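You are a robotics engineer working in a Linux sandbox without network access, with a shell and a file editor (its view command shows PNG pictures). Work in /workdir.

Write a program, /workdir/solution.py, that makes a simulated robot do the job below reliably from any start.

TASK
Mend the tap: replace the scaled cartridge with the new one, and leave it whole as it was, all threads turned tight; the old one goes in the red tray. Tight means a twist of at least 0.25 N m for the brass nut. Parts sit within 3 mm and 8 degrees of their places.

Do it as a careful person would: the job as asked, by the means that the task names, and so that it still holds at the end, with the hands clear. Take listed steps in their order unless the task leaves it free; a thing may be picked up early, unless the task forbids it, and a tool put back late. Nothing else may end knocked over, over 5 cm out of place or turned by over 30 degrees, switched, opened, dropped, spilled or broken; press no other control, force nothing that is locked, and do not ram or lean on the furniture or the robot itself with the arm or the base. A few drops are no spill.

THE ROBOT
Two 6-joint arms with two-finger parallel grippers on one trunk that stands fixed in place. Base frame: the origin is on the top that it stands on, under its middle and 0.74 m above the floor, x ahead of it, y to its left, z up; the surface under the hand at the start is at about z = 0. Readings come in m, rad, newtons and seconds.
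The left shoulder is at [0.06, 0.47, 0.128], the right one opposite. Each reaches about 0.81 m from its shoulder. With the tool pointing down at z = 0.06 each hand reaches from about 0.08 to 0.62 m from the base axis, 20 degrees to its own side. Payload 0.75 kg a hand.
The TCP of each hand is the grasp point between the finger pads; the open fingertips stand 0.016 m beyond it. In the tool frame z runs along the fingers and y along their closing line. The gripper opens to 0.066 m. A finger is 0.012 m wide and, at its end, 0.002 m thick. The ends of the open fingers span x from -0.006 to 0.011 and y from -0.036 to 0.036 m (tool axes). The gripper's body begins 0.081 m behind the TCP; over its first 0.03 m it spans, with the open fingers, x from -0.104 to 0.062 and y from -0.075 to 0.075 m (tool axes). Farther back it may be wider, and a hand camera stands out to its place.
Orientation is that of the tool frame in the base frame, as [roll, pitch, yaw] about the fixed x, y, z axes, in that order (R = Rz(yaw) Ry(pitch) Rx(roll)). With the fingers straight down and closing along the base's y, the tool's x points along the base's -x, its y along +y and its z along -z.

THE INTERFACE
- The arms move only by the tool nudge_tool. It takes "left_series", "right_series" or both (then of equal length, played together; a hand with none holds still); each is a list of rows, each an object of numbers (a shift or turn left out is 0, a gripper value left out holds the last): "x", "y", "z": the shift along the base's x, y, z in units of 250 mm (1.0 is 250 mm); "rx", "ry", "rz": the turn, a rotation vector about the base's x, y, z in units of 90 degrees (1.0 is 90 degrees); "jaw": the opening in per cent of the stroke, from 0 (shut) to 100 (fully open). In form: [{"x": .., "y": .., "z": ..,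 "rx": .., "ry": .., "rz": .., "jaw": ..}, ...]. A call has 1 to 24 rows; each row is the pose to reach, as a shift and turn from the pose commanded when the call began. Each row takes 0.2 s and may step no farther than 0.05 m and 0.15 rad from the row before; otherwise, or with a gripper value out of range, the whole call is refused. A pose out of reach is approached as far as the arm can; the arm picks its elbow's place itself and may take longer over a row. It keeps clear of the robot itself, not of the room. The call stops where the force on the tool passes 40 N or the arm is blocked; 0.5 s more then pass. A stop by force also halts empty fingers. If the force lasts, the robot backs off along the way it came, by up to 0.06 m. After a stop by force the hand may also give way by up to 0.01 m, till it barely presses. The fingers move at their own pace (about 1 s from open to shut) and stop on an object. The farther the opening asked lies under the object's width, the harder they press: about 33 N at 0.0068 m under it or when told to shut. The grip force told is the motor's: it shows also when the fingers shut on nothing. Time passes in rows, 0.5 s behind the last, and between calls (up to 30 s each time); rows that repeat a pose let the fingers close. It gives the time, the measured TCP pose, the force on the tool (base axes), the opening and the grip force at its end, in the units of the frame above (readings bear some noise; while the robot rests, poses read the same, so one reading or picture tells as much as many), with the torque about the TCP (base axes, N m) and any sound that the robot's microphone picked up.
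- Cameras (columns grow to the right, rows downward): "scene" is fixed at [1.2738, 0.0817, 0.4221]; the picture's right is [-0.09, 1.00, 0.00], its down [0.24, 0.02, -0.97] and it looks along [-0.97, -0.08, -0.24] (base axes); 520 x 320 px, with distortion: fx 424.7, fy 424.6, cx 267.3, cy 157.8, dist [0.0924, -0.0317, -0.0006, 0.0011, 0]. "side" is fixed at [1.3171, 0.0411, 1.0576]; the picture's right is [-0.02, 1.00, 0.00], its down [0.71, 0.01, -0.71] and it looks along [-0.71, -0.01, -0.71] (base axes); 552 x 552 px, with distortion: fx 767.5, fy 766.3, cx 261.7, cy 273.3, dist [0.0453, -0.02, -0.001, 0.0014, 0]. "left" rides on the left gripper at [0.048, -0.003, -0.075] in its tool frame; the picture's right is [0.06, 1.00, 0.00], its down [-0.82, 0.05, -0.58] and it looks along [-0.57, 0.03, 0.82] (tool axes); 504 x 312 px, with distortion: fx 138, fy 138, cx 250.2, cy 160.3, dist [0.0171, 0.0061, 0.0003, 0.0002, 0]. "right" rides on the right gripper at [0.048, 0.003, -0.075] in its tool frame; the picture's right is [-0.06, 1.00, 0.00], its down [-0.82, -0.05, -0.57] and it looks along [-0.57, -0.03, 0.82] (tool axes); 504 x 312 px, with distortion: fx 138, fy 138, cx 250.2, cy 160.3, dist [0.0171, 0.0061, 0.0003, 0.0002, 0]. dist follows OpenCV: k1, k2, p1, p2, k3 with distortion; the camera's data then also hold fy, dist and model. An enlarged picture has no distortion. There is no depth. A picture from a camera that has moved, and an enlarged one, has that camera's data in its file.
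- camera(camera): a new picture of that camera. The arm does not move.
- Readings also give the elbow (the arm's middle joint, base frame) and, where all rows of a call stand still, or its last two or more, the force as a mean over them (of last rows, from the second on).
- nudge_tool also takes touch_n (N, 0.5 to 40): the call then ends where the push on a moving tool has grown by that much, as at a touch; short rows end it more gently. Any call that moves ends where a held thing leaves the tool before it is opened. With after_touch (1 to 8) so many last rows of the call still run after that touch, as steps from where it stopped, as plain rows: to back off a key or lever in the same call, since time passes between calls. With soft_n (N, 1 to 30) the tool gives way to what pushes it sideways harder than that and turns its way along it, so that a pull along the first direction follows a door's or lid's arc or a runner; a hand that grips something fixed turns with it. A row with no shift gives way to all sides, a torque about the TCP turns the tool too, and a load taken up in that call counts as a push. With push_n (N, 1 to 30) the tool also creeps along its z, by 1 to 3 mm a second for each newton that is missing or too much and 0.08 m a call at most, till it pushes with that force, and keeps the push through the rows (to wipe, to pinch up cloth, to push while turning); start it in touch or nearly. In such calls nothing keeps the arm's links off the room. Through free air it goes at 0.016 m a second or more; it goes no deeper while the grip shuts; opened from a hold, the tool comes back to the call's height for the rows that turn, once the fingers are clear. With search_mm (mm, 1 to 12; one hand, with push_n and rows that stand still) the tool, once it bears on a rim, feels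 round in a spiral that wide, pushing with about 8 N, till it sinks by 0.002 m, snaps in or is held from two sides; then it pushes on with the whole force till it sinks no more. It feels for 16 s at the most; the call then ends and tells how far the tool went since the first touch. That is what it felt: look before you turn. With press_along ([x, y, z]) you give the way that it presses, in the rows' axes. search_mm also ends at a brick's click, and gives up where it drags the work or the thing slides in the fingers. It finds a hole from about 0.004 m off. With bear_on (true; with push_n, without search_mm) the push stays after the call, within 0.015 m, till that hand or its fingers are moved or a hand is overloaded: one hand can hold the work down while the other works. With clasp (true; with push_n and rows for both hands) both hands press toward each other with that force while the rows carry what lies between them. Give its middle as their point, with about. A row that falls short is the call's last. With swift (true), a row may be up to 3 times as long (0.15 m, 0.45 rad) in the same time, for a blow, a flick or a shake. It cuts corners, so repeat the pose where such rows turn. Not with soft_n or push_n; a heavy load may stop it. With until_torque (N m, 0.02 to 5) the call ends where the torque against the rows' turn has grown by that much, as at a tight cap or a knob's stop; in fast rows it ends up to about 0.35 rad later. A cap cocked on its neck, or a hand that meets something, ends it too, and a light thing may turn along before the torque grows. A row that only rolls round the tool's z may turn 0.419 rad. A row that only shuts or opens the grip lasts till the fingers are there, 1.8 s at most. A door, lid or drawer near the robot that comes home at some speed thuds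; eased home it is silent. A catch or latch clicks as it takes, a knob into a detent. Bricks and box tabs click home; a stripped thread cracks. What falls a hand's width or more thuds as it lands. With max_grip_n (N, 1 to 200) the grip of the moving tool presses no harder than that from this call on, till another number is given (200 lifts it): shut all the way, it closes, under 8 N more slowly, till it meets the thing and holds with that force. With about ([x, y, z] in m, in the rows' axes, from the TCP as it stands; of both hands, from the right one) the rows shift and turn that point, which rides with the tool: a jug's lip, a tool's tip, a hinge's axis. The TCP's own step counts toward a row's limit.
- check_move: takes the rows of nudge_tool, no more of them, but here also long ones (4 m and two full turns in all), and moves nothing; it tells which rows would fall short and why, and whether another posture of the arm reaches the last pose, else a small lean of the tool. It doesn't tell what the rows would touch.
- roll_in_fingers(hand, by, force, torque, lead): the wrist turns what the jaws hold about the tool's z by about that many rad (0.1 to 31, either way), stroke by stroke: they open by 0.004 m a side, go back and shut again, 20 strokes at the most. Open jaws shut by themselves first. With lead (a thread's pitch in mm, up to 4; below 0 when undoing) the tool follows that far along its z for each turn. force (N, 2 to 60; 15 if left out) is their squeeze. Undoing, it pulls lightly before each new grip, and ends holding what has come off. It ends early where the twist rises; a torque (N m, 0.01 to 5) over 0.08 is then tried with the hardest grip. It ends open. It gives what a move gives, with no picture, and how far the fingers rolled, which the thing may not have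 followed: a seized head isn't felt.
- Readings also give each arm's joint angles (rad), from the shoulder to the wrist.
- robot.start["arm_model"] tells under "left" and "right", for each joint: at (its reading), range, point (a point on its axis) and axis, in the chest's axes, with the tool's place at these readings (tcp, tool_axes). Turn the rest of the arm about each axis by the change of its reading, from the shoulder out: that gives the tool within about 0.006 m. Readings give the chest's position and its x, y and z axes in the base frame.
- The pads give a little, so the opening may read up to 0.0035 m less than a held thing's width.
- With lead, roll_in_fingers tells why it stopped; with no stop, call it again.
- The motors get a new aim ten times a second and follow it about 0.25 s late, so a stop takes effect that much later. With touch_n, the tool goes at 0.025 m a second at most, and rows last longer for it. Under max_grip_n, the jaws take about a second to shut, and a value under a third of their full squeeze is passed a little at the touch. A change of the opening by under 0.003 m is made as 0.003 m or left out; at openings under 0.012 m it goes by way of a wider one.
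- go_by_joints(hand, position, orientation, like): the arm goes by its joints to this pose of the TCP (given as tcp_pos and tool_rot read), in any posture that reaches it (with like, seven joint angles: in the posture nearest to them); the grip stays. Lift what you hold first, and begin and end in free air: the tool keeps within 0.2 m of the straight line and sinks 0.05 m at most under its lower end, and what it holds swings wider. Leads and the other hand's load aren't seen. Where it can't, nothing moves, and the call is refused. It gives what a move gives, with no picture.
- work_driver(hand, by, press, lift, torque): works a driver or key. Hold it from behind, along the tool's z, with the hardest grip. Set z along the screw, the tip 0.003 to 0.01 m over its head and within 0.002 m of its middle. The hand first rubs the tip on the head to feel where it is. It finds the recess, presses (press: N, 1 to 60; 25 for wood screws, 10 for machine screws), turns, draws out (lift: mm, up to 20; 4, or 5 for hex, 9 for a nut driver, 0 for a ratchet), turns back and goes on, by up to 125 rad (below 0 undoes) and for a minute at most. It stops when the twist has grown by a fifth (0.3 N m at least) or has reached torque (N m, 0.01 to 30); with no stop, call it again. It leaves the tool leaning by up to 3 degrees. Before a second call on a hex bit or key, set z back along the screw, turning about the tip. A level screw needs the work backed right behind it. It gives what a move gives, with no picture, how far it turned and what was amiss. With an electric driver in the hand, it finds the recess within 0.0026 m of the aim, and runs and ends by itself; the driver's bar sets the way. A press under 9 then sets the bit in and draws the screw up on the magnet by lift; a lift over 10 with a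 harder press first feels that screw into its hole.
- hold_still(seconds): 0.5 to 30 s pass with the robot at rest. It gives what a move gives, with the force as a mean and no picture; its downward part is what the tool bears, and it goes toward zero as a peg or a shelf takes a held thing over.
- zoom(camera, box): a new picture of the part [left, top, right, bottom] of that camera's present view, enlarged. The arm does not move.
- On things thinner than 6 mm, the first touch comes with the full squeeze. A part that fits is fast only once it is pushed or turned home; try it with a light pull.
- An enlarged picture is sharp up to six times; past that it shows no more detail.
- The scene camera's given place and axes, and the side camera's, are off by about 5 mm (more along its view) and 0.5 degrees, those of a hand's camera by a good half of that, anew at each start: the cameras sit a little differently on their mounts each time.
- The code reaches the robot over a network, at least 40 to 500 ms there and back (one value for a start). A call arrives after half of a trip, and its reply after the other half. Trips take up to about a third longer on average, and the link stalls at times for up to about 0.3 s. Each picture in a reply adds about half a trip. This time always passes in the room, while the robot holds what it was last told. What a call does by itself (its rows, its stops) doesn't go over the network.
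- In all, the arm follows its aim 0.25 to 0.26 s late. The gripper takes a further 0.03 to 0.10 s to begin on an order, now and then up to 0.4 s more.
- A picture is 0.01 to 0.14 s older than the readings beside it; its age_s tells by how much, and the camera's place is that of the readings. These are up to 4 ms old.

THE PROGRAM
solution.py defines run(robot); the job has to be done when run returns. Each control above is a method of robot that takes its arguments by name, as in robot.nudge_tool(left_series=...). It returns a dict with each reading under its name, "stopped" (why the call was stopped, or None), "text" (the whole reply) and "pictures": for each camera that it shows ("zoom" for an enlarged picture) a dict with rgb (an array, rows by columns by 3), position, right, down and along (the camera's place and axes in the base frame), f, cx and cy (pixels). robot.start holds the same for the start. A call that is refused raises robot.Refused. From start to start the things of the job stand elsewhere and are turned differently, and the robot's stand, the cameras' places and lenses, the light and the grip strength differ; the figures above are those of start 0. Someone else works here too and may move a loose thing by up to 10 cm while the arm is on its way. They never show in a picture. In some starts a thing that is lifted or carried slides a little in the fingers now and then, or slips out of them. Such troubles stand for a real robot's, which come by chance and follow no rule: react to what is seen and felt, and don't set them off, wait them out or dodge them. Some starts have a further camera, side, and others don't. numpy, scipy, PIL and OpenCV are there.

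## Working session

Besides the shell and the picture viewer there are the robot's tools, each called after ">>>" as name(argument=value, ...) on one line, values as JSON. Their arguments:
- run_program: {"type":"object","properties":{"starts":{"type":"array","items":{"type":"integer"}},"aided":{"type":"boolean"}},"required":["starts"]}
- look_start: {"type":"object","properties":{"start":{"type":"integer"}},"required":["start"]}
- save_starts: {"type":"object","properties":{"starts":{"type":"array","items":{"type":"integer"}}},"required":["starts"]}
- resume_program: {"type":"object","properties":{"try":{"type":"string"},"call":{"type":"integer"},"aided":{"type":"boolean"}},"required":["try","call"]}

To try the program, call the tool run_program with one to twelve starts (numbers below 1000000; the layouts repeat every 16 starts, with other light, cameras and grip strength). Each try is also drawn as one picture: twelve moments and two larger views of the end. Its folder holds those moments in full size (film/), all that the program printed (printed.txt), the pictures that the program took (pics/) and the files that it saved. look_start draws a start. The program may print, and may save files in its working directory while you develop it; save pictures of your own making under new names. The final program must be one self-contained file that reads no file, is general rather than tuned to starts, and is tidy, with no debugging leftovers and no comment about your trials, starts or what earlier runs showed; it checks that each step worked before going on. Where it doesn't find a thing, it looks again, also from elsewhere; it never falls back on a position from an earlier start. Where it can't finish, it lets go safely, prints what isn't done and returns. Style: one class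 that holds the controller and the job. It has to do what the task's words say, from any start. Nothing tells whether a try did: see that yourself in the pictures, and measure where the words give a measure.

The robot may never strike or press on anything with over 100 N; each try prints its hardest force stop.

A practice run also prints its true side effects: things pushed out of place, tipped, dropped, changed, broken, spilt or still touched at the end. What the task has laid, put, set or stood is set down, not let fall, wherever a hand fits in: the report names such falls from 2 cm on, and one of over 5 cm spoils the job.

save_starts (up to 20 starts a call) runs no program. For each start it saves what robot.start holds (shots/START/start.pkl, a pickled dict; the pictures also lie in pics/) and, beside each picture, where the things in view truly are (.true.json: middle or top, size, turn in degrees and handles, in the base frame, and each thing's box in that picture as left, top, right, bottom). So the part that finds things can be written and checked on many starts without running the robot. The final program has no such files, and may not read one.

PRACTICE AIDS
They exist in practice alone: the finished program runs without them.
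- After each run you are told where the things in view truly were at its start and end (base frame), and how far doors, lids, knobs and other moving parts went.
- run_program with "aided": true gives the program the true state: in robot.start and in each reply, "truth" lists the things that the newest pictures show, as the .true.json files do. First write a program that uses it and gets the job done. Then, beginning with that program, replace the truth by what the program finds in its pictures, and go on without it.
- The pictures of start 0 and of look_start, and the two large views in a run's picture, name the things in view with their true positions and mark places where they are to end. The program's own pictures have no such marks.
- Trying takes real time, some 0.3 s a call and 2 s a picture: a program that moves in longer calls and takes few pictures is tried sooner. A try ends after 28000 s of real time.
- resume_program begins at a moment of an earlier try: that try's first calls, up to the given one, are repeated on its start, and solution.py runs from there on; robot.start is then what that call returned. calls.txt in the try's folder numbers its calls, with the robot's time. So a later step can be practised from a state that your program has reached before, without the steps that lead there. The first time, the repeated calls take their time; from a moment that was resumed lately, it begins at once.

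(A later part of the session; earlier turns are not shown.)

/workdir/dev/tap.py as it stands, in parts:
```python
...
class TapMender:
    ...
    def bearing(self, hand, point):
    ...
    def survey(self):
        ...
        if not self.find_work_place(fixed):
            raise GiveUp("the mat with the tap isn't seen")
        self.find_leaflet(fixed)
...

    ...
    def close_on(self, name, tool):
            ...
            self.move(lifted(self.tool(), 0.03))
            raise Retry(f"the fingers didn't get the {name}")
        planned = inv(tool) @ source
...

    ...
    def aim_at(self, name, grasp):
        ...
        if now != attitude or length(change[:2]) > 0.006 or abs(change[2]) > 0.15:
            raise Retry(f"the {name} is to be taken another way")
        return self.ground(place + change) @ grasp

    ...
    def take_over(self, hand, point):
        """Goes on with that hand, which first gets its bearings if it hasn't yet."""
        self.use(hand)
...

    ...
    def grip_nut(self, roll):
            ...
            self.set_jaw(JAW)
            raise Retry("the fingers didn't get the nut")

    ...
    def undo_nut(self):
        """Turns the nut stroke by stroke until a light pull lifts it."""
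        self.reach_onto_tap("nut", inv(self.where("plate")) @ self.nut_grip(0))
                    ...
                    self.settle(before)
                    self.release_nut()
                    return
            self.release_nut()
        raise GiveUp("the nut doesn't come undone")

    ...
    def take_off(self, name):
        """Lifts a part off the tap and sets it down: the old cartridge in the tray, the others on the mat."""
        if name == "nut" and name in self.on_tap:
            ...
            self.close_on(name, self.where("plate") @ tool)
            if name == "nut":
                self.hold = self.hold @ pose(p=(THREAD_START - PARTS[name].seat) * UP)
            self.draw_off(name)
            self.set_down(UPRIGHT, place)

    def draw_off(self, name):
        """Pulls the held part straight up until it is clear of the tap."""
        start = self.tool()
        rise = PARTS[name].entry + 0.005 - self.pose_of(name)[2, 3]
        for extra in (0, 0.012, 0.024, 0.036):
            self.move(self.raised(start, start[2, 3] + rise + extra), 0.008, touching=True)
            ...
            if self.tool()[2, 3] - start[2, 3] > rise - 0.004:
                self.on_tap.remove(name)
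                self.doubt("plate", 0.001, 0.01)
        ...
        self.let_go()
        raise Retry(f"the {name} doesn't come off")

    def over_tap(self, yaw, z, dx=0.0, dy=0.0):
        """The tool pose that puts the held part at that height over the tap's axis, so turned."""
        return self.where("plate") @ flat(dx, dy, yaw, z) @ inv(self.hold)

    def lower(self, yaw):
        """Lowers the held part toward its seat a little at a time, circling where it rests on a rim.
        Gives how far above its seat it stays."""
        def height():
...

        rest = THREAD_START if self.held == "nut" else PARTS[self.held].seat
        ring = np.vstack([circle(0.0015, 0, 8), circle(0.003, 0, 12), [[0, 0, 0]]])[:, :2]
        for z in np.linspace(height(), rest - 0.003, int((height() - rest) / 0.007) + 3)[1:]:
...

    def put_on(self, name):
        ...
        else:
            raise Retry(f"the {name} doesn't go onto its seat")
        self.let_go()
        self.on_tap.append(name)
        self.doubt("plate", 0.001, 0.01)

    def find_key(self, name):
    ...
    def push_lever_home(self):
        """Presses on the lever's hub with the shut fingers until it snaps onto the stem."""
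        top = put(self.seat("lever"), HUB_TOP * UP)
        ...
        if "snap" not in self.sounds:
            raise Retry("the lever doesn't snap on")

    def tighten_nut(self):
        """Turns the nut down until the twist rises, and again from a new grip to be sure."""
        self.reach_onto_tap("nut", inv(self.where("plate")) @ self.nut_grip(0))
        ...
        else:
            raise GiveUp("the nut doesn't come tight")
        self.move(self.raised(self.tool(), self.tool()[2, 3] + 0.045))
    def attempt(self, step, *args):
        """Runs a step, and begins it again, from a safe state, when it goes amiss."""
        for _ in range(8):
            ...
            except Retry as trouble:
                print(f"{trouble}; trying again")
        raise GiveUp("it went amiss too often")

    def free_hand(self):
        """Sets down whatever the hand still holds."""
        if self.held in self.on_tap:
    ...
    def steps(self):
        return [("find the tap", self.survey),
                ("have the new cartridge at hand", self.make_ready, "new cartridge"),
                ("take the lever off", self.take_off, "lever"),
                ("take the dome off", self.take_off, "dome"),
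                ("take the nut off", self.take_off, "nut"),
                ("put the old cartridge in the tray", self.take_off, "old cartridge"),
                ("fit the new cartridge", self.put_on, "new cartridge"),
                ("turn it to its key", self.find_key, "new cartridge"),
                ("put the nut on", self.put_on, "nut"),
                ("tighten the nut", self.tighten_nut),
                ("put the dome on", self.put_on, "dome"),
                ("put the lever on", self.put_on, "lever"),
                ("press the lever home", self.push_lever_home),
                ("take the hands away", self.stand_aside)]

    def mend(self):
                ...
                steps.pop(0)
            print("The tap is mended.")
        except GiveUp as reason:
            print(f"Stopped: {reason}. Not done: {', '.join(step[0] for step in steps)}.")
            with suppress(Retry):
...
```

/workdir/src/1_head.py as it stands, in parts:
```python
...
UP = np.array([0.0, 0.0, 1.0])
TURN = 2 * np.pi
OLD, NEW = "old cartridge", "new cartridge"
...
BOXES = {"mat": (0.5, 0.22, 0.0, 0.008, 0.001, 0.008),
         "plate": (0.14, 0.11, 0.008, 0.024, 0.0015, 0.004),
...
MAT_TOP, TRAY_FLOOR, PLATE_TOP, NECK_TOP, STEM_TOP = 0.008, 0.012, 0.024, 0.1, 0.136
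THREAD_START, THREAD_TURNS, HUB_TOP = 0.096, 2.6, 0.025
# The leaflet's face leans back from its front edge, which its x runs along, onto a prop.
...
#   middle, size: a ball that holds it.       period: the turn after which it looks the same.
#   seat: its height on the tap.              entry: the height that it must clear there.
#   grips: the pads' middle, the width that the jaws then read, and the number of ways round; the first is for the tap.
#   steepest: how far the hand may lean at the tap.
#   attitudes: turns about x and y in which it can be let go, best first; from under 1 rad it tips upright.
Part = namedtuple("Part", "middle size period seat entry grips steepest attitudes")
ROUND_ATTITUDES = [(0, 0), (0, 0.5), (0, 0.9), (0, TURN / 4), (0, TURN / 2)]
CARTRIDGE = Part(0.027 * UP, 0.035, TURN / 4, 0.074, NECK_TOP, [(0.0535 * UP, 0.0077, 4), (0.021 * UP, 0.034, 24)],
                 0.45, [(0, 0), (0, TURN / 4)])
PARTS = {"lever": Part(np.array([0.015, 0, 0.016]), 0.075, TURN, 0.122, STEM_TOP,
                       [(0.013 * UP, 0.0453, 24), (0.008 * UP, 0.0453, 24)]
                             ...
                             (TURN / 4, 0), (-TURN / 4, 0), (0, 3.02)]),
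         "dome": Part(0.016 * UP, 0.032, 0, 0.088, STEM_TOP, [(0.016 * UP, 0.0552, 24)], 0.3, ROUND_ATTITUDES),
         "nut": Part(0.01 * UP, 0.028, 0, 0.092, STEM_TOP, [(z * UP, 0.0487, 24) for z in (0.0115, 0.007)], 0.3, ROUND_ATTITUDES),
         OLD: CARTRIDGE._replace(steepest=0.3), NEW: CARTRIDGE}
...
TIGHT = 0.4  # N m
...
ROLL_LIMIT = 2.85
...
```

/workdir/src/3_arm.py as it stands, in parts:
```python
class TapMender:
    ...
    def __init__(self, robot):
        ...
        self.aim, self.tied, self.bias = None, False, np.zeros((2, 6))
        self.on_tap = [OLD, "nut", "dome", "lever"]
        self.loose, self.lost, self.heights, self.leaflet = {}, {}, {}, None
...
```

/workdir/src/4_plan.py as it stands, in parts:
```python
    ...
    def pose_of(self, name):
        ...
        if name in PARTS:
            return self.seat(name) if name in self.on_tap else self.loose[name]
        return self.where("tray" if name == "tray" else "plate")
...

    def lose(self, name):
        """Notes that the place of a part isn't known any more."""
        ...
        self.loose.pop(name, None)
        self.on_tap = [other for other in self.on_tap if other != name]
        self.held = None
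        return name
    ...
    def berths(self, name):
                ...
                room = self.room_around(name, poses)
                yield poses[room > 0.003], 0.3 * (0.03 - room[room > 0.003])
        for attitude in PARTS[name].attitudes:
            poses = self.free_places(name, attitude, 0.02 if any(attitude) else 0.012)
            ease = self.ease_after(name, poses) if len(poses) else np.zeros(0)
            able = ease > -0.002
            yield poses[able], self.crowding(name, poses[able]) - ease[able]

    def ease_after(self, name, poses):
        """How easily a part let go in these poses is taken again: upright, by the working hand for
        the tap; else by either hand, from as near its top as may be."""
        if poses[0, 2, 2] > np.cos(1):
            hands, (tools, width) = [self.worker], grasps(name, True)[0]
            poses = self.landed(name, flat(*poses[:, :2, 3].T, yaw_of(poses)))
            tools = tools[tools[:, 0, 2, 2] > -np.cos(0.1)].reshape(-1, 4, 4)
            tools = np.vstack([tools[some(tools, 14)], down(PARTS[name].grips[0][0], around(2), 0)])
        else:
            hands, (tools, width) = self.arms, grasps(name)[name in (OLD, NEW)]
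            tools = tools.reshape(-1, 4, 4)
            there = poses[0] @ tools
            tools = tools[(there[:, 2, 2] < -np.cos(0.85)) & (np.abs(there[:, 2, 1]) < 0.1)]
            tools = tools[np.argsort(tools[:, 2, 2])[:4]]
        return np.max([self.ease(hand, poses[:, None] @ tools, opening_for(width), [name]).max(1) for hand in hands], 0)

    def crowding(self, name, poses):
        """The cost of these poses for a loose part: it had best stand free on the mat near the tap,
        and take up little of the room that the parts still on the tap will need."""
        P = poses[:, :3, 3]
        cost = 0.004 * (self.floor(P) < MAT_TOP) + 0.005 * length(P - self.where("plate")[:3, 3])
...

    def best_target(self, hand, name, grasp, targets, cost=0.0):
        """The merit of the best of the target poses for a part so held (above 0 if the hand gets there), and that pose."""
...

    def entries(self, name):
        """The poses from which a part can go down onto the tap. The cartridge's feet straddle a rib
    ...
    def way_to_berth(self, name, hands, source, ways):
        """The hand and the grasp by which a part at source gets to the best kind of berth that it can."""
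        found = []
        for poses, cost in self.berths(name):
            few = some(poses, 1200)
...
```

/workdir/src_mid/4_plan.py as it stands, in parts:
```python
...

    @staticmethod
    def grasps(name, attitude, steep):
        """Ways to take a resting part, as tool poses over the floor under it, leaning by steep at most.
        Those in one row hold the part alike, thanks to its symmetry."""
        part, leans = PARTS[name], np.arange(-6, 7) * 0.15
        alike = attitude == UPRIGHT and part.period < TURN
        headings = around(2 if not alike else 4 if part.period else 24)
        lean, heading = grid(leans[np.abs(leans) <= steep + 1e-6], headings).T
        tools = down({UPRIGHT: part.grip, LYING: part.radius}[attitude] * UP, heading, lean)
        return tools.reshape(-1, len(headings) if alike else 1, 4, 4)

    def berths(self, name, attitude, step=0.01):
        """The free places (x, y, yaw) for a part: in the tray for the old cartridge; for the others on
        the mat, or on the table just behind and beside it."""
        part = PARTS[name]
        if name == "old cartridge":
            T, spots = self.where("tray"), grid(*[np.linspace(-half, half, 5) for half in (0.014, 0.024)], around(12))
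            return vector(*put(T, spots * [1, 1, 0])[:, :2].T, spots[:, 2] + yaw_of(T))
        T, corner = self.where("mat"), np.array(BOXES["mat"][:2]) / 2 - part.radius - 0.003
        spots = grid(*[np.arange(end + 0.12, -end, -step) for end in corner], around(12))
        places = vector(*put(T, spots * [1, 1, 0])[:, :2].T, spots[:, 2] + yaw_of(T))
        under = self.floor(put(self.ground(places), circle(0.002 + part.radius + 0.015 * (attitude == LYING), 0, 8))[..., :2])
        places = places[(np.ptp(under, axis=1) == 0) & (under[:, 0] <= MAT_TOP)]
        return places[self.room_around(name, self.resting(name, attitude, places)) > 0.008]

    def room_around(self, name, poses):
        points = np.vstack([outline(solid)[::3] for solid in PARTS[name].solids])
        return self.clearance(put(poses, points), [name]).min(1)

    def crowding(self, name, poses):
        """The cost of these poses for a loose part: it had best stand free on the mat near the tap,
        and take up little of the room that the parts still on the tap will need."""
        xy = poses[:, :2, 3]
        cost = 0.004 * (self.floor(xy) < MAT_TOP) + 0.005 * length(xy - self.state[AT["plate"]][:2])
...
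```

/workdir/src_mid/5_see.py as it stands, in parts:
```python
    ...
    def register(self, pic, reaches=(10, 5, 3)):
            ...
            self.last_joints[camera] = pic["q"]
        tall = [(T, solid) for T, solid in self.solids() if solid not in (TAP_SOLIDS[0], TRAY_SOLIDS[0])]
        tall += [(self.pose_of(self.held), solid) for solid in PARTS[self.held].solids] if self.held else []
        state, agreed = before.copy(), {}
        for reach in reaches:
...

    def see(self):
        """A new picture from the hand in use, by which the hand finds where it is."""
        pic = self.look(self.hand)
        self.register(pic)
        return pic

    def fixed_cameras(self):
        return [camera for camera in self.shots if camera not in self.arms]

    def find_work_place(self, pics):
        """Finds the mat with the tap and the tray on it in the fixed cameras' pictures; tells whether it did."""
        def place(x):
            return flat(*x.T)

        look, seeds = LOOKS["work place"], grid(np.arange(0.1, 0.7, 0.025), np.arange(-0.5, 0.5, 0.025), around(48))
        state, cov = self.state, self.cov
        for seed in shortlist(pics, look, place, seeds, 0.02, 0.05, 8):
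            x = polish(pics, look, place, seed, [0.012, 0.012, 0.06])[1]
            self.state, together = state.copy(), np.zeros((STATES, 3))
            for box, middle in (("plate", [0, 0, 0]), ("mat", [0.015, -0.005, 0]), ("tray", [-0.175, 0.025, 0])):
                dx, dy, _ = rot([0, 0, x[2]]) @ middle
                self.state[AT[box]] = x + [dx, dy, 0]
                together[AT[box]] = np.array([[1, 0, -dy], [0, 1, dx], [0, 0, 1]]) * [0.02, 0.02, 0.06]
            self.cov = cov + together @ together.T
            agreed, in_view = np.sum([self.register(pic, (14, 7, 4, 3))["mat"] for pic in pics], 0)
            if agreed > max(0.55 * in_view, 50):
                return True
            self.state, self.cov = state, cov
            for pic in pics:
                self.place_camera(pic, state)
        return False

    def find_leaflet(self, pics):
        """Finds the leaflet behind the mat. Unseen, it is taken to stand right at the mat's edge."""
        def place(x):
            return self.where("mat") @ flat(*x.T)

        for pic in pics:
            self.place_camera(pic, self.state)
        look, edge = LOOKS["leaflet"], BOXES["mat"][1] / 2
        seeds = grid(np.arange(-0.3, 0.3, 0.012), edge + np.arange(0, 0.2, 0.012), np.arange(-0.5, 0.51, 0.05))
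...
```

```bash
cd /workdir && python3 - <<'EOF'
p='src/4_plan.py'; s=open(p).read()
a=s.index('    def ease_after'); b=s.index('    def crowding')
s=s[:a]+'''    def ease_after(self, name, poses):
        """How easily a part let go in these poses is taken again: upright, by the working hand; else by
        either hand, from as near its top as may be."""
        if poses[0, 2, 2] > np.cos(1):
            P = poses[:, None, :3, 3] * [1, 1, 0] + PARTS[name].grips[0][0] + self.floor(poses[:, :3, 3])[:, None, None] * UP
            tools = down(P, self.bearing(self.worker, P) + np.array([0, 0, 1.5, -1.5]), np.array([0.1, 0.25, 0, 0]))
            return self.ease(self.worker, tools, but=[name]).max(1)
        tools = np.vstack([tools.reshape(-1, 4, 4) for tools, _ in grasps(name)])
        there = poses[0] @ tools
        fit = (there[:, 2, 2] < -np.cos(0.85)) & (self.off_floor(there, JAW) > 0)
        cost = tools[:, 2, 2] + np.abs(there[:, 2, 1]) + 20 * self.sag(name, poses[0], tools)
        tools = tools[np.argsort(np.where(fit, cost, 9))[:4]]
        return np.max([self.ease(hand, poses[:, None] @ tools, but=[name]).max(1) for hand in self.arms], 0)

    @staticmethod
    def sag(name, T, tools):
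        """The arm with which the weight of a part at T twists it between the pads."""
        return length(((put(tools, PAD * UP) - PARTS[name].middle) @ T[:3, :3].T)[..., :2])

'''+s[b:]
a=s.index('    def best_target'); b=s.index('    def entries')
s=s[:a]+'''    @staticmethod
    def spun(name, targets, tool):
        """Tilted targets for a round part, spun about its axis so that the tool is as upright as may be."""
        if PARTS[name].period == TURN or targets[0, 2, 2] > 0.99:
            return targets
        return targets @ flat(0, 0, -np.arctan2(tool[1, 2], tool[0, 2]))

    def best_target(self, hand, name, grasp, targets, cost=0.0):
        """The merit of the best of the target poses for a part so held (above 0 if the hand gets there), and that pose."""
        targets = self.spun(name, targets, grasp.tool)
        ease = self.ease(hand, targets @ grasp.tool, opening_for(grasp.width), [name])
        merit = np.where(ease > 0, 1 + ease - cost, ease)
        return merit.max(), targets[merit.argmax()]

    def best_grasp(self, hand, name, source, ways, targets, cost=0.0):
        """The merit of the best of these ways to take a part at source and bring it to a target, and that grasp."""
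        choices, merits = [], [(-np.inf, None)]
        for tools, width in ways:
            ease = self.ease(hand, source @ tools, opening_for(width), [name], overhang=True)
            ease -= (ease > 0) * np.minimum(0.2 * self.sag(name, source, tools), 0.9 * ease)
            for row in np.flatnonzero(ease.max(1) > -0.005):
                tool = tools[row, ease[row].argmax()]
                if self.off_floor(self.spun(name, targets[:1], tool) @ tool, opening_for(width)) > -0.004:
                    choices.append((ease[row].max(), Grasp(tool, width)))
        for ease, grasp in sorted(choices, key=lambda choice: -choice[0])[:60]:
            if ease < min(merits[0][0], 0) or sum(merit > 0 for merit, _ in merits) > 9:
                break
            merit = self.best_target(hand, name, grasp, targets, cost)[0]
            merits.append((ease + merit if min(ease, merit) > 0 else min(ease, merit), grasp))
            merits.sort(key=lambda pair: -pair[0])
        return merits[0]

'''+s[b:]
s=s.replace('''                yield poses[room > 0.003], 0.3 * (0.03 - room[room > 0.003])
''','''                if (room > 0.003).any():
                    yield poses[room > 0.003], 0.3 * (0.03 - room[room > 0.003])
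''').replace('''            ease = self.ease_after(name, poses) if len(poses) else np.zeros(0)
            able = ease > -0.002
            yield poses[able], self.crowding(name, poses[able]) - ease[able]
''','''            ease = self.ease_after(name, poses) if len(poses) else np.zeros(0)
            able = ease > -0.002
            if able.any():
                yield poses[able], self.crowding(name, poses[able]) - ease[able]
''').replace('''        found = []
        for poses, cost in self.berths(name):''','''        found, merit = [], -np.inf
        for poses, cost in self.berths(name):''')
s=s.replace('''    def lose(self, name):''','''    def bearing(self, hand, P):
        return np.arctan2(P[..., 1] - self.shoulder(hand)[1], P[..., 0] - self.shoulder(hand)[0])

    def lose(self, name):''')
open(p,'w').write(s)

p='src/5_see.py'; s=open(p).read()
s=s.replace('''    @staticmethod
    def hidden(pic, solids):
        """A mask of what the fingers and these solids cover."""
        mask = np.zeros(pic["rgb"].shape[:2], np.uint8)
        for T, solid in solids:
            paint(mask, pic, put(T, outline(solid)))
''','''    def hidden(self, pic, names):
        """A mask of what the fingers and these things cover."""
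        mask = np.zeros(pic["rgb"].shape[:2], np.uint8)
        for name in names:
            for solid in SOLIDS[name]:
                paint(mask, pic, put(self.pose_of(name), outline(solid)))
''')
s=s.replace('''        tall = [(T, solid) for T, solid in self.solids() if solid not in (TAP_SOLIDS[0], TRAY_SOLIDS[0])]
        tall += [(self.pose_of(self.held), solid) for solid in PARTS[self.held].solids] if self.held else []
''','''        tall = self.things(but=BOXES) + [self.held] * bool(self.held)
''')
a=s.index('    def see(self)')
s=s[:a]+'''    def see(self):
        """A new picture from the hand in use, by which the hand finds where it is."""
        pic = self.look(self.hand)
        agreed, in_view = self.register(pic)["tray"]
        if agreed < 0.3 * in_view - 6:
            self.find_tray(pic)
        return pic

    def find_work_place(self, pics):
        """Finds the mat with the tap and the tray on it in the fixed cameras' pictures; tells whether it did."""
        state, cov = self.state, self.cov
        for _, T in seek(pics, LOOKS["work place"], flat(0.4, 0, 0), [0.022, 0.022, 0, 0, 0, TURN / 48],
                         [14, 22, 0, 0, 0, 24], doubt=0, tries=8):
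            self.state, together = state.copy(), np.zeros((STATES, 3))
            for box, middle in (("plate", [0, 0, 0]), ("mat", [0.015, -0.005, 0]), ("tray", [-0.175, 0.025, 0])):
                dx, dy, _ = T[:3, :3] @ middle
                self.state[AT[box]] = T[0, 3] + dx, T[1, 3] + dy, yaw_of(T)
                together[AT[box]] = np.array([[1, 0, -dy], [0, 1, dx], [0, 0, 1]]) * [0.02, 0.02, 0.06]
            self.cov = cov + together @ together.T
            agreed, in_view = np.sum([self.register(pic, (14, 7, 4, 3))["mat"] for pic in pics], 0)
            if agreed > max(0.55 * in_view, 50):
                return True
            self.state, self.cov = state, cov
            for pic in pics:
                self.place_camera(pic, state)
        return False

    def find_tray(self, pic):
        """Finds the tray anew, if the picture shows it elsewhere."""
        score, T = seek([pic], LOOKS["tray"], self.where("tray"), [0.008, 0.008, 0, 0, 0, 0.1], [15, 15, 0, 0, 0, 7])[0]
        if score > max(0.7, rating([pic], LOOKS["tray"], self.where("tray")[None], 0)[0] + 0.1):
            self.state[AT["tray"]] = *T[:2, 3], yaw_of(T)
            self.doubt("tray", 0.006, 0.1)
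            self.register(pic)

    def find_leaflet(self, pics):
        """Finds the leaflet behind the mat. Unseen, it is taken to stand right at the mat's edge."""
        for pic in pics:
            self.place_camera(pic, self.state)
        look, edge = LOOKS["leaflet"], self.where("mat") @ flat(0, BOXES["mat"][1] / 2, 0)
        score, T = max((seek([pic], look, edge @ flat(0, 0.096, 0), [0.012, 0.012, 0, 0, 0, 0.05], [25, 8, 0, 0, 0, 10],
                             axes=edge[:3, :3], doubt=0)[0] for pic in pics), key=lambda fit: fit[0])
        showing = [pic for pic in pics if rating([pic], look, T[None], 0.01) > 0.45]
        if score > SURE and showing:
            self.leaflet = seek(showing, look, T, [0.01, 0.01, 0, 0, 0, 0.05], [0] * 6, doubt=0, tries=1)[0][1]
        elif self.leaflet is None:
            self.leaflet = edge

    def in_sight(self, pic, P, but=()):
        """Which of the points the camera sees past the things that it knows of."""
        rays = P[:, None] + unit(pic["T"][:3, 3] - P)[:, None] * np.r_[0.002:0.1:0.004, 0.1:0.5:0.01][:, None]
        before = length(rays - P[:, None]) < length(pic["T"][:3, 3] - P)[:, None]
        return inside(pic, project(pic, P)) & ~(before & (self.clearance(rays, but, True) < -0.001)).any(1)

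    def match(self, name, pic, T, steps, counts=(0,) * 6, **how):
        """The likeness and the pose of a part near the pose T, by what can be seen of it there."""
        shown = self.in_sight(pic, put(T, LOOKS[name][:, :3]), [name])
        if shown.mean() < 0.1:
            return 0.0, T
        how = dict(dict(pivot=PARTS[name].middle, tries=1 + any(counts)), **how)
        score, T = seek([pic], LOOKS[name][shown], T, steps, counts, **how)[0]
        return score * min(shown.mean() / 0.3, 1), T

    def locate(self, name):
        """Finds a loose part anew from the hand over it; raises Retry if it isn't about where it was."""
        self.see()
        part, T, stands = PARTS[name], self.loose[name], self.stands(name)
        pic = self.close_up(self.hand, self.middle_of(name), part.size + 0.012)
        tilt, turn = 0.03 * (not stands), 0.1 * (part.period > 0 or not stands)
        score, found = self.match(name, pic, T, [0.002, 0.002, 0.0015, tilt, tilt, turn], [6, 6, 1, 0, 0, 3])
        if score < SURE or self.mistaken(name, [pic], found):
            raise Retry(f"the {self.lose(name)} isn't where it was")
        self.loose[name] = found

    @staticmethod
    def mistaken(name, pics, T):
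        """Whether what was taken for one cartridge has the colours of the other."""
        old, new = (rating(pics, LOOKS[kind], T[None], 0)[0] for kind in (OLD, NEW))
        return {OLD: new - old, NEW: old - new}.get(name, 0) > 0.05

    def suspects(self, name, pics):
        """The spots where a lost part is likeliest: where the pictures show something unknown, and on the tap."""
        plate, last = self.where("plate"), self.lost[name]
        sheet = put(plate, grid(np.arange(-0.42, 0.48, 0.003), np.arange(-0.24, 0.3, 0.003), [0.022])).reshape(300, -1, 3)
        found = []
        for pic in pics:
            mask = self.hidden(pic, self.things(["plate"]))
            paint(mask, pic, put(self.leaflet, on_leaflet(*grid([-0.215, 0.21], [0, 1]))))
            found.append(clutter(pic, sheet, cv2.dilate(mask, np.ones((5, 5)))))
        odd, shown = np.sum(found, 0)
        strength, spots = odd / (shown + 0.5), []
        for _ in range(8):
            spot = sheet.reshape(-1, 3)[strength.argmax()]
            spots.append((strength.max(), np.r_[spot[:2], self.floor(spot) + 0.02]))
            strength[length(sheet - spot) < 0.035] = 0
        spots += [(0.3, spot) for spot in put(plate, [[0.01, 0, 0.115], [0.075, 0, 0.09]]) if last[2] > 0.06]
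        return [spot for _, spot in sorted(spots, key=lambda pair: 0.5 * length(pair[1] - last) - pair[0])]

    def guesses(self, name, spot):
        """Many poses in which a part could have come to rest about a spot."""
        part, random, on_tap = PARTS[name], np.random.default_rng(0), spot[2] > 0.06
        count, radius = (120000, 0.04) if on_tap else (50000, 0.03 if name == "lever" else 0.022)
        attitudes = random.choice([(*turn, 0) for turn in part.attitudes if not 0 < np.abs(turn).max() < 1], count // 3)
        R = Rotation.random(count, random_state=0).as_matrix()
        R[:count // 3] = rot(vector(0, 0, random.uniform(0, TURN, count // 3))) @ rot(attitudes)
        poses = pose(R, spot + random.uniform(-1, 1, (count, 3)) * [radius, radius, 0.045]) @ pose(p=-part.middle)
        poses = poses if on_tap else self.landed(name, poses)
        room = self.room_around(name, poses, True)
        poses = poses[(room > -0.005) & ((room < 0.005) | (not on_tap))]
        if on_tap:
            seated = self.seat(name) @ flat(0, 0, random.uniform(0, TURN, 20000), random.exponential(0.01, 20000))
            poses = np.vstack([poses, jolted(seated, part.middle, random.normal(size=(20000, 6)) * [0.003, 0.003, 0, 0.15, 0.15, 0])])
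        return poses

    def examine(self, name, spot):
        """Looks closely at a spot from two sides. Gives the likeness and the pose of the part that would fit there best."""
        part, pics = PARTS[name], []
        for roll in (-0.8, 0.8):
            self.lookout(spot, spot[2] + 0.11, roll)
            self.see()
            pics.append(self.close_up(self.hand, spot, part.size + 0.025))
        pics.append(self.close_up("scene", spot, part.size + 0.025))
        pics = [pic for pic in pics if self.in_sight(pic, spot + circle(0.02, 0.01, 8)).mean() > 0.4]
        poses = self.guesses(name, spot)
        if len(pics) < 2 or not len(poses):
            return 0.0, None
        T = climb(pics, LOOKS[name], poses, part.middle)
        if T[2, 2] > 0.99 and spot[2] < 0.06:
            T = pose(flat(0, 0, yaw_of(T))[:3, :3], put(T, part.middle)) @ pose(p=-part.middle)
        scores = sorted(self.match(name, pic, T, [0.0012] * 3 + [0.025] * 3)[0] for pic in pics)
        return np.mean(scores[-2:]) * (not self.mistaken(name, pics, T)), T

    def search(self, name):
        """Looks for a lost part: around its last place and over each end of the mat, with either hand."""
        last = self.lost[name]
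        self.set_jaw(JAW)
        self.move(self.raised(self.tool(), max(self.tool()[2, 3] + 0.02, 0.19)))
        for hand in sorted(self.arms, key=lambda hand: hand != self.hand):
            self.take_over(hand)
            pics, tried = [], []
            for point in (last, *put(self.where("mat"), [[0.18, -0.08, 0], [-0.18, -0.08, 0]])):
                for roll in (-0.9, 0.9):
                    self.lookout(point, 0.23, roll)
                    pics.append(self.see())
                for spot in [spot for spot in self.suspects(name, pics) if all(length(spot - old) > 0.015 for old in tried)][:3]:
                    tried.append(spot)
                    score, T = self.examine(name, spot)
                    if score > SURE:
                        self.loose[name] = T
                        del self.lost[name]
                        return
        raise GiveUp(f"the {name} can't be found")

    def measure_hold(self):
        """Sees how the held part sits between the fingers: it may have slid or swung there."""
        pic = self.close_up(self.hand, self.middle_of(self.held), PARTS[self.held].size + 0.005)
        score, T = self.match(self.held, pic, pic["tool"] @ self.hold, [0.002, 0.0004, 0.002, 0, 0.06, 0.02 * (self.held == "lever")],
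                              [3, 0, 4, 0, 10, 0], pivot=put(inv(self.hold), PAD * UP), axes=pic["tool"][:3, :3])
        if score > 0.4:
            self.hold = inv(pic["tool"]) @ T

    def seen_on_tap(self, name):
        """The likeness and the pose of a part on the tap, as the scene camera sees it from the side."""
        pic = self.close_up("scene", self.middle_of(name), 0.04)
        return self.match(name, pic, self.pose_of(name), [0.0015, 0, 0.0015, 0, 0.03, 0], [2, 0, 10, 0, 0, 0],
                          axes=flat(0, 0, yaw_of(pic["T"]))[:3, :3], doubt=0.005)

    def rise_of(self, name):
        """How much higher a part sits on the tap than it, or the old cartridge, did at first."""
        score, T = self.seen_on_tap(name)
        first_score, first_height = self.heights[OLD if name == NEW else name]
        if score < 0.6 * first_score:
            raise Retry(f"the {self.lose(name)} isn't seen on its seat")
        return T[2, 3] - first_height
'''
open(p,'w').write(s)
EOF
cat > src/6_job.py <<'EOF'

    # ---- Handling ----

    def lookout(self, point, height, roll):
        """Goes as near as it can to look at a point from that height, the hand turned by about roll from its bearing."""
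        back, turn, lean = grid(np.arange(0.02, 0.5, 0.02), roll * np.array([1, 0.75, 0.5, 0]), [0, 0.2, 0.4]).T
        heading = self.bearing(self.hand, point) + turn
        tools = down(vector(point[0] - back * np.cos(heading), point[1] - back * np.sin(heading), height), heading, lean)
        ease = self.ease(self.hand, tools)
        self.travel(tools[np.where(ease > 0, 1 + 6 * ease - back - 0.15 * np.abs(turn - roll), ease).argmax()], JAW)

    def survey(self):
        """Finds the work place, and has the hand that will work there learn where it truly is."""
        cameras = [camera for camera in self.shots if camera not in self.arms]
        pics = [self.picture(camera, self.shots[camera]) for camera in cameras]
        if not self.find_work_place(pics):
            pics = [self.look(camera) for camera in cameras]
            if not any(self.find_work_place(few) for few in [pics] + [[pic] for pic in pics]):
                raise GiveUp("the mat with the tap isn't seen")
        self.find_leaflet(pics)
        tap = self.where("plate")[:3, 3]
        self.worker, helper = sorted(self.arms, key=lambda hand: length(self.shoulder(hand) - tap))
        self.use(helper)
        self.use(self.worker)
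        self.find_leaflet(pics + self.get_bearings())
        self.lost[NEW] = put(self.where("mat"), [0.05, 0, 0])

    def get_bearings(self):
        """Looks at the work place from well above, with the wrist rolled three ways."""
        pics = []
        for height, roll in ((0.27, 0), (0.25, 1.2), (0.23, -1.2)):
            self.lookout(self.where("plate")[:3, 3], height, roll)
            pics.append(self.look(self.hand))
            self.register(pics[-1], (10, 5, 3) if roll else (25, 14, 7, 4, 3))
        return pics

    def take_over(self, hand):
        """Goes on with that hand, which first gets its bearings if it hasn't yet."""
        self.use(hand)
        if np.sqrt(self.cov[AT[hand], AT[hand]][0, 0]) > 0.01:
            self.get_bearings()

    def close_on(self, name, grasp):
        """Brings the fingers around a part, shuts them and takes it as held."""
        source, planned = self.pose_of(name), inv(grasp.tool)
        self.set_jaw(opening_for(grasp.width))
        self.settle(source @ grasp.tool)
        self.set_jaw(0)
        if abs(self.opening() - grasp.width) > 0.0025:
            self.set_jaw(opening_for(grasp.width))
            self.move(self.hover(self.tool(), self.top_of(name)))
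            raise Retry(f"the fingers didn't get the {name}")
        self.hold = nudged(planned, gap(planned, inv(self.tool()) @ source) * [1, 0, 1, 0, 1, 0])
        self.held, self.held_width = name, self.opening()
        self.loose.pop(name, None)

    def let_go(self):
        """Opens the fingers where the part stands, and draws the hand back off it."""
        self.relax()
        top, self.held = self.top_of(self.held), None
        self.set_jaw(opening_for(self.held_width))
        self.move(self.hover(self.tool(), top + 0.012))

    def pick_up(self, name, grasp):
        """Takes a loose part, after making sure of its place from close by."""
        planned = self.loose[name]
        self.travel(self.hover(planned @ grasp.tool, self.top_of(name) + 0.02), JAW)
        self.locate(name)
        change = gap(planned, self.loose[name])
        if length(change[:2]) > 0.006 or length(change[3:]) > 0.2:
            raise Retry(f"the {name} is to be taken another way")
        self.move(self.hover(self.loose[name] @ grasp.tool, self.top_of(name) + 0.005))
        self.locate(name)
        self.close_on(name, grasp)
        self.move(pose(p=self.way_out(name)) @ self.tool(), 0.008)
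        self.measure_hold()

    def set_down(self):
        """Sets the held part down on the best berth. Unless it stands there, it has to be found again."""
        name = self.held
        for _ in range(3):
            target, hold = self.berth(), self.hold
            self.travel(self.eased(lifted(target, 0.012) @ inv(hold)))
            self.see()
            self.measure_hold()
            if length(gap(hold, self.hold)[3:]) < 0.12 and (name != OLD or self.room_around(name, target) > 0.002):
                break
        self.move(lifted(target, -0.002) @ inv(self.hold), 0.006, touching=True)
        self.let_go()
        self.loose[name] = target
        if target[2, 2] < 0.99:
            self.search(self.lose(name))

    def shift(self, name):
        """Sets a loose part where it belongs for now, or else one step nearer to that."""
        hand, grasp = self.way_to_berth(name, self.arms, self.loose[name], grasps(name))
        self.take_over(hand)
        self.pick_up(name, grasp)
        self.set_down()

    def stow(self, name):
        """Sees to it that the old cartridge is in the tray, or that another part stands ready for the working hand."""
        for _ in range(6):
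            if name == OLD:
                there = put(inv(self.where("tray")) @ self.loose[name], shape(name))
                if (np.abs(there[:, :2]) < np.array(BOXES["tray"][:2]) / 2).all() and there[:, 2].min() < TRAY_FLOOR + 0.005:
                    return
            elif self.stands(name) and self.way_to_tap(name):
                return
            self.shift(name)
        raise GiveUp(f"the {name} can't be set in its place")

    def reach_onto_tap(self, name, grasp):
        """Brings the open fingers to just above a part on the tap, and notes how high it sits at first."""
        self.take_over(self.worker)
        self.travel(self.hover(self.seat(name) @ grasp.tool, self.top_of(name) + 0.015), JAW)
        self.see()
        if name not in self.heights:
            score, T = self.seen_on_tap(name)
            self.heights[name] = score, T[2, 3]
        self.move(self.hover(self.seat(name) @ grasp.tool, self.top_of(name)))
        self.see()

    def draw_off(self, name):
        """Pulls the held part straight up until it is clear of the tap."""
        start = self.tool()
        rise = PARTS[name].entry + 0.005 - self.pose_of(name)[2, 3]
        for extra in (0, 0.012, 0.024, 0.036):
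            self.move(self.raised(start, start[2, 3] + rise + extra), 0.008, touching=True)
            if self.tool()[2, 3] - start[2, 3] > rise - 0.004:
                self.on_tap.remove(name)
                self.doubt("plate", 0.001, 0.01)
                self.measure_hold()
                return
        self.let_go()
        raise Retry(f"the {name} doesn't come off")

    def over_tap(self, yaw, z, dx=0.0, dy=0.0):
        """The tool pose that puts the held part at that height over the tap's axis, so turned."""
        return self.where("plate") @ flat(dx, dy, yaw, z) @ inv(self.hold)

    def line_up(self, name):
        """Brings the held part just over the tap; gives its turn there."""
        merit, entry = self.best_target(self.hand, name, Grasp(inv(self.hold), self.held_width), self.entries(name))
        yaw = yaw_of(inv(self.where("plate")) @ entry)
        if merit > -0.004:
            self.travel(entry @ inv(self.hold))
        for _ in range(2):
            self.see()
            self.measure_hold()
            tool = self.over_tap(yaw, entry[2, 3])
            if self.ease(self.hand, tool[None], self.held_width) < -0.004:
                raise Retry(f"the {name} has swung in the fingers")
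            self.settle(tool)
        return yaw

    def lower(self, yaw):
        """Lowers the held part toward its seat a little at a time, circling where it rests on a rim.
        Gives how far above its seat it stays."""
        def height():
            return self.pose_of(self.held)[2, 3]

        rest = THREAD_START if self.held == "nut" else PARTS[self.held].seat
        ring = np.vstack([circle(0.0015, 0, 8), circle(0.003, 0, 12), [[0, 0, 0]]])[:, :2]
        for z in np.linspace(height(), rest - 0.003, int((height() - rest) / 0.007) + 3)[1:]:
            self.move(self.over_tap(yaw, z), 0.006, touching=True)
            if height() - max(z, rest) > 0.0025:
                q = self.joints(self.hand)
                self.follow([self.joints_for(self.over_tap(yaw, z, *offset), q) for offset in ring], touching=True)
                if height() - max(z, rest) > 0.0025:
                    break
        self.relax()
        return height() - rest

    # ---- The nut ----

    def nut_grasp(self, roll):
        plate, (point, width, _) = self.where("plate"), PARTS["nut"].grips[0]
        heading = self.bearing(self.worker, plate[:3, 3]) - yaw_of(plate) + roll
        return Grasp(down(point + (THREAD_START - PARTS["nut"].seat) / 2 * UP, heading), width)

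    def grip_nut(self, roll):
        """With the fingers over or around the nut, rolls the wrist there, centres them and shuts them."""
        self.spin(roll - self.roll())
        self.doubt("plate", 0.001, 0.01)
        self.see()
        self.settle(self.seat("nut") @ self.nut_grasp(roll).tool)
        self.set_jaw(0)
        if abs(self.opening() - self.nut_grasp(roll).width) > 0.0025:
            self.set_jaw(JAW)
            raise Retry("the fingers didn't get the nut")

    def release_nut(self):
        self.relax()
        self.set_jaw(JAW)
        if not self.tied:
            self.tie()

    def undo_nut(self):
        """Turns the nut stroke by stroke until a light pull lifts it."""
        self.reach_onto_tap("nut", self.nut_grasp(0))
        for stroke in range(9):
            self.grip_nut(-ROLL_LIMIT)
            self.spin(2 * ROLL_LIMIT)
            if (stroke + 1) * 2 * ROLL_LIMIT > THREAD_TURNS * TURN:
                before = self.tool()
                self.move(lifted(before, 0.008), touching=True)
                if self.tool()[2, 3] - before[2, 3] > 0.003:
                    self.settle(before)
                    self.release_nut()
                    return
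            self.release_nut()
        raise GiveUp("the nut doesn't come undone")

    def tighten_nut(self):
        """Turns the nut down until the twist rises, and again from a new grip to be sure."""
        self.reach_onto_tap("nut", self.nut_grasp(0))
        tight = False
        for _ in range(9):
            self.grip_nut(ROLL_LIMIT)
            start = self.roll()
            stop = self.spin(-2 * ROLL_LIMIT, 0.1 if tight else 0.25, until_torque=TIGHT)
            stroke = start - self.roll()
            self.release_nut()
            if stop and tight and stroke < 0.5:
                break
            tight = bool(stop)
        else:
            raise GiveUp("the nut doesn't come tight")
        self.move(self.hover(self.tool(), self.top_of("nut") + 0.015))

    # ---- The steps of the job ----

    def take_off(self, name):
        """Lifts a part off the tap and sets it down: the old cartridge in the tray, the others on the mat."""
        if name in self.on_tap:
            if name == "nut":
                self.undo_nut()
            grasp = self.way_to_berth(name, [self.worker], self.entries(name)[0], grasps(name, True))[1]
            if name == "nut":
                grasp = grasp._replace(tool=lifted(grasp.tool, THREAD_START - PARTS[name].seat))
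            self.reach_onto_tap(name, grasp)
            self.close_on(name, grasp)
            if name == "nut":
                self.hold = lifted(self.hold @ pose(p=(THREAD_START - PARTS[name].seat) * UP), 0)
            self.draw_off(name)
            self.set_down()
        self.stow(name)

    def put_on(self, name):
        """Carries a loose part to the tap, sets it on its seat and looks whether it sits right."""
        if name not in self.on_tap:
            if not self.way_to_tap(name):
                self.stow(name)
            self.take_over(self.worker)
            self.pick_up(name, self.way_to_tap(name))
            self.sounds = ""
            for _ in range(3):
                yaw = self.line_up(name)
                if self.lower(yaw) < (0.008 if name == NEW else 0.003):
                    break
                self.move(self.over_tap(yaw, PARTS[name].entry + 0.005))
            else:
                raise Retry(f"the {name} doesn't go onto its seat")
            self.let_go()
            self.on_tap.append(name)
            self.yaws[name] = yaw
            self.doubt("plate", 0.001, 0.01)
        self.see()
        rise = self.rise_of(name)
        if rise > PARTS[name].leeway:
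            self.wrong_yaw = self.yaws[name] if name == NEW and rise < 0.007 else self.wrong_yaw
            self.loose[name] = lifted(self.pose_of(name), rise)
            self.on_tap.remove(name)
            raise Retry(f"the {name} sits too high")

    def push_lever_home(self):
        """Presses on the lever's hub with the shut fingers until it snaps onto the stem."""
        top = put(self.seat("lever"), HUB_TOP * UP)
        tool = down(top + PAD * UP, self.bearing(self.hand, top), 0.15)
        self.travel(lifted(tool, 0.015))
        self.set_jaw(0)
        self.settle(lifted(tool, 0.005))
        self.move(tool, touching=True)
        for force in (24, 30, 36):
            if "snap" not in self.sounds:
                self.bear_down(force)
        self.move(self.raised(self.tool(), tool[2, 3] + 0.02))
        if "snap" not in self.sounds:
            raise Retry("the lever doesn't snap on")

    def attempt(self, step, *args):
        """Runs a step, and begins it again, from a safe state, when it goes amiss."""
        for _ in range(12):
            try:
                self.free_hand()
                for name in list(self.lost):
                    self.search(name)
                return step(*args)
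            except Retry as trouble:
                print(f"{trouble}; trying again")
        raise GiveUp("it went amiss too often")

    def free_hand(self):
        """Sets down whatever the hand still holds."""
        if self.held in self.on_tap:
            self.let_go()
        elif self.held:
            self.set_down()

    def steps(self):
        return [("find the tap", self.survey),
                ("have the new cartridge at hand", self.stow, NEW),
                ("take the lever off", self.take_off, "lever"),
                ("take the dome off", self.take_off, "dome"),
                ("take the nut off", self.take_off, "nut"),
                ("put the old cartridge in the tray", self.take_off, OLD),
                ("fit the new cartridge", self.put_on, NEW),
                ("put the nut on", self.put_on, "nut"),
                ("tighten the nut", self.tighten_nut),
                ("put the dome on", self.put_on, "dome"),
                ("put the lever on", self.put_on, "lever"),
                ("press the lever home", self.push_lever_home),
                ("take the hands away", self.stand_aside)]

    def mend(self):
        steps = self.steps()
        try:
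            while steps:
                self.attempt(*steps[0][1:])
                steps.pop(0)
            print("The tap is mended.")
        except GiveUp as reason:
            print(f"Stopped: {reason}. Not done: {', '.join(step[0] for step in steps)}.")
            with suppress(Retry, GiveUp):
                self.free_hand()
            with suppress(Retry):
                if self.hand:
                    self.stand_aside()


def run(robot):
    TapMender(robot).mend()
EOF
python3 - <<'EOF'
p='/workdir/src/6_job.py'; s=open(p).read()
s=s.replace('''            if name == "nut":
                self.undo_nut()
            grasp = self.way_to_berth(name, [self.worker], self.entries(name)[0], grasps(name, True))[1]
            if name == "nut":
                grasp = grasp._replace(tool=lifted(grasp.tool, THREAD_START - PARTS[name].seat))
            self.reach_onto_tap(name, grasp)
            self.close_on(name, grasp)
            if name == "nut":
                self.hold = lifted(self.hold @ pose(p=(THREAD_START - PARTS[name].seat) * UP), 0)
''','''            if name == "nut":
                self.undo_nut()
            grasp = self.way_to_berth(name, [self.worker], self.entries(name)[0], grasps(name, True))[1]
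            self.reach_onto_tap(name, grasp)
            self.close_on(name, grasp)
''')
s=s.replace('''self.seat(name) @ grasp.tool''','''self.pose_of(name) @ grasp.tool''')
s=s.replace('''        rest = THREAD_START if self.held == "nut" else PARTS[self.held].seat
''','''        rest = PARTS[self.held].seat + THREAD_LENGTH * (self.held == "nut")
''')
s=s.replace('''        return Grasp(down(point + (THREAD_START - PARTS["nut"].seat) / 2 * UP, heading), width)''','''        return Grasp(down(point + THREAD_LENGTH / 2 * UP, heading), width)''')
s=s.replace('''                    self.release_nut()
                    return
''','''                    self.release_nut()
                    self.on_tap["nut"] = flat(0, 0, 0, THREAD_LENGTH)
                    return
''')
s=s.replace('self.on_tap.remove(name)','del self.on_tap[name]')
s=s.replace('''            self.on_tap.append(name)
            self.yaws[name] = yaw
''','''            self.on_tap[name] = flat(0, 0, yaw)
''')
s=s.replace('''            self.wrong_yaw = self.yaws[name] if name == NEW and rise < 0.007 else self.wrong_yaw
''','''            if name == NEW and rise < 0.007:
                self.wrong_yaw = yaw_of(self.on_tap[name])
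''')
open(p,'w').write(s)
p='/workdir/src/4_plan.py'; s=open(p).read()
s=s.replace('return self.seat(name) if name in self.on_tap else','return self.seat(name) @ self.on_tap[name] if name in self.on_tap else')
s=s.replace('        self.on_tap = [other for other in self.on_tap if other != name]\n','        self.on_tap.pop(name, None)\n')
open(p,'w').write(s)
p='/workdir/src/3_arm.py'; s=open(p).read()
s=s.replace('''self.on_tap = [OLD, "nut", "dome", "lever"]''','''self.on_tap = {name: np.eye(4) for name in (OLD, "nut", "dome", "lever")}  # poses on their seats''')
open(p,'w').write(s)
p='/workdir/src/1_head.py'; s=open(p).read()
s=s.replace('THREAD_START, THREAD_TURNS, HUB_TOP = 0.096,','THREAD_LENGTH, THREAD_TURNS, HUB_TOP = 0.004,')
s=s.replace('''#   seat: its height on the tap.              entry: the height that it must clear there.
''','''#   seat: its height on the tap.              leeway: how much higher it may look when just set on.
#   entry: the height that it must clear there.
''').replace('"middle size period seat entry','"middle size period seat leeway entry')
s=s.replace('0.074, NECK_TOP','0.074, 0.002, NECK_TOP').replace('0.122, STEM_TOP','0.122, 0.006, STEM_TOP').replace('0.088, STEM_TOP','0.088, 0.003, STEM_TOP').replace('0.092, STEM_TOP','0.092, 0.007, STEM_TOP')
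open(p,'w').write(s)
EOF
./build.sh; cat dev/s1.py | head -30; cat dev/s7.py; ls shots
```

```text
1715 ../dev/tap.py
# offline: work place finding on the saved starts
import sys,pickle,glob,json,time; sys.path.insert(0,'/workdir/dev')
from tap import *
np.set_printoptions(precision=1,suppress=True,linewidth=170)
class R:
    class Refused(Exception): pass
    def __init__(s,st): s.start=st
def load(n,side=True):
    st=pickle.load(open(f'/workdir/shots/{n}/start.pkl','rb'))
    if not side: st['pictures'].pop('side',None)
    tr={}
    for f in glob.glob(f'/workdir/shots/{n}/pics/*.true.json'):
        for t in json.load(open(f))['things']:
            if 'centre' in t: tr[t['name']]=t
    return TapMender(R(st)),tr
ALL=sorted(int(p.split('/')[-1]) for p in glob.glob('/workdir/shots/*') if glob.glob(p+'/start.pkl'))
if __name__=='__main__':
  for n in ALL:
    for side in (False,True):
        b,tr=load(n,side); t=time.time()
        pics=[b.picture(c,b.shots[c]) for c in b.fixed_cameras()]
        ok=b.find_work_place(pics); true=np.r_[tr['cover dome']['centre'][:2],np.radians(tr['tap body']['yaw'])]
        sc=rating(pics,LOOKS['work place'],b.where('plate')[None],0)[0]
        e=lambda:((b.state[AT['plate']]-true+np.pi)%TURN-np.pi)*[1e3,1e3,57.3]
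        e0=e(); f=[b.register(p,(14,7,4,3)) for p in pics]
        print(n,ok,'%.2f'%sc,e0,e(),f,'%.1fs'%(time.time()-t))
# offline: the whole sequence of places on every layout
from s6 import *
class Sim(Exception): pass
def draw(im,b,T,name,col,tool=None):
    px=lambda P:tuple(((put(inv(T),P)[:2]*[1,-1]+[.25,.24])*1e3).astype(int))
    for so in PARTS[name].solids:
        cv2.polylines(im,[cv2.convexHull(np.array([px(p) for p in put(b.pose_of(name),outline(so))]))],True,col,2)
    if tool is not None:
        for s in(-1,1): cv2.line(im,px(put(tool,[-.006,s*.035,.008])),px(put(tool,[.006,s*.035,.008])),col,2)
        cv2.line(im,px(put(tool,[0,0,0])),px(put(tool,[0,0,-.1])),col,1)
def play(n):
    b,T=setup(n); im=np.full((440,640,3),60,np.uint8); px=lambda P:tuple(((put(inv(T),P)[:2]*[1,-1]+[.25,.24])*1e3).astype(int))
    cv2.rectangle(im,(180,185),(320,295),(200,200,200)); cv2.rectangle(im,(15,135),(515,355),(100,100,255)); cv2.line(im,px(put(b.leaflet,[-.21,0,0])),px(put(b.leaflet,[.21,0,0])),(255,255,255),2)
    log=[]; t=time.time()
    def pick(name,tool): log.append(f'{b.hand[0]} lean {np.arccos(-tool[2,2]):.2f}'); draw(im,b,T,name,(90,90,200),tool); b.loose.pop(name); b.held=name
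    def setd(att,place): b.loose[b.held]=att,place; log.append(f'-> {att} {put(inv(T),np.r_[place[:2],0])[:2]*1e3}'); b.held=None
    def over(h,p): b.hand=h
    b.pick_up,b.set_down,b.take_over=pick,setd,over
    try:
        w=b.make_ready('new cartridge'); draw(im,b,T,'new cartridge',(80,160,255),w[1])
        for name,col in(('lever',(255,255,255)),('dome',(0,230,0)),('nut',(230,180,0)),('old cartridge',(230,60,60))):
            tool,place=b.way_from_tap(name); hold=inv(T@tool)@b.seat(name); b.on_tap.remove(name); b.loose[name]=UPRIGHT,place
            draw(im,b,T,name,col,b.pose_of(name)@inv(hold)); log.append(f'{name[0]} {b.last_ease*1e3:.0f}/{np.arccos(-tool[2,2]):.2f}')
        log.append('| back')
        for name in('new cartridge','nut','dome','lever'):
            w=b.way_to_tap(name); log.append(f'{w[0]*1e3:.0f}/{np.arccos(-w[1][2,2]):.2f}'); b.loose.pop(name); b.on_tap.append(name)
    except (GiveUp,Retry) as e: log.append('FAIL '+str(e))
    print(n,' '.join(log),'%.0fs'%(time.time()-t),flush=True)
    return label(im,str(n))
if __name__=='__main__':
    from multiprocessing import Pool
    montage(Pool(2).map(play,[int(a) for a in sys.argv[1:]] or LAY),4,480)
0
1
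10
11
12
13
14
15
16
17
2
20
21
22
23
25
3
31
37
39
4
41
5
55
6
8
9
```

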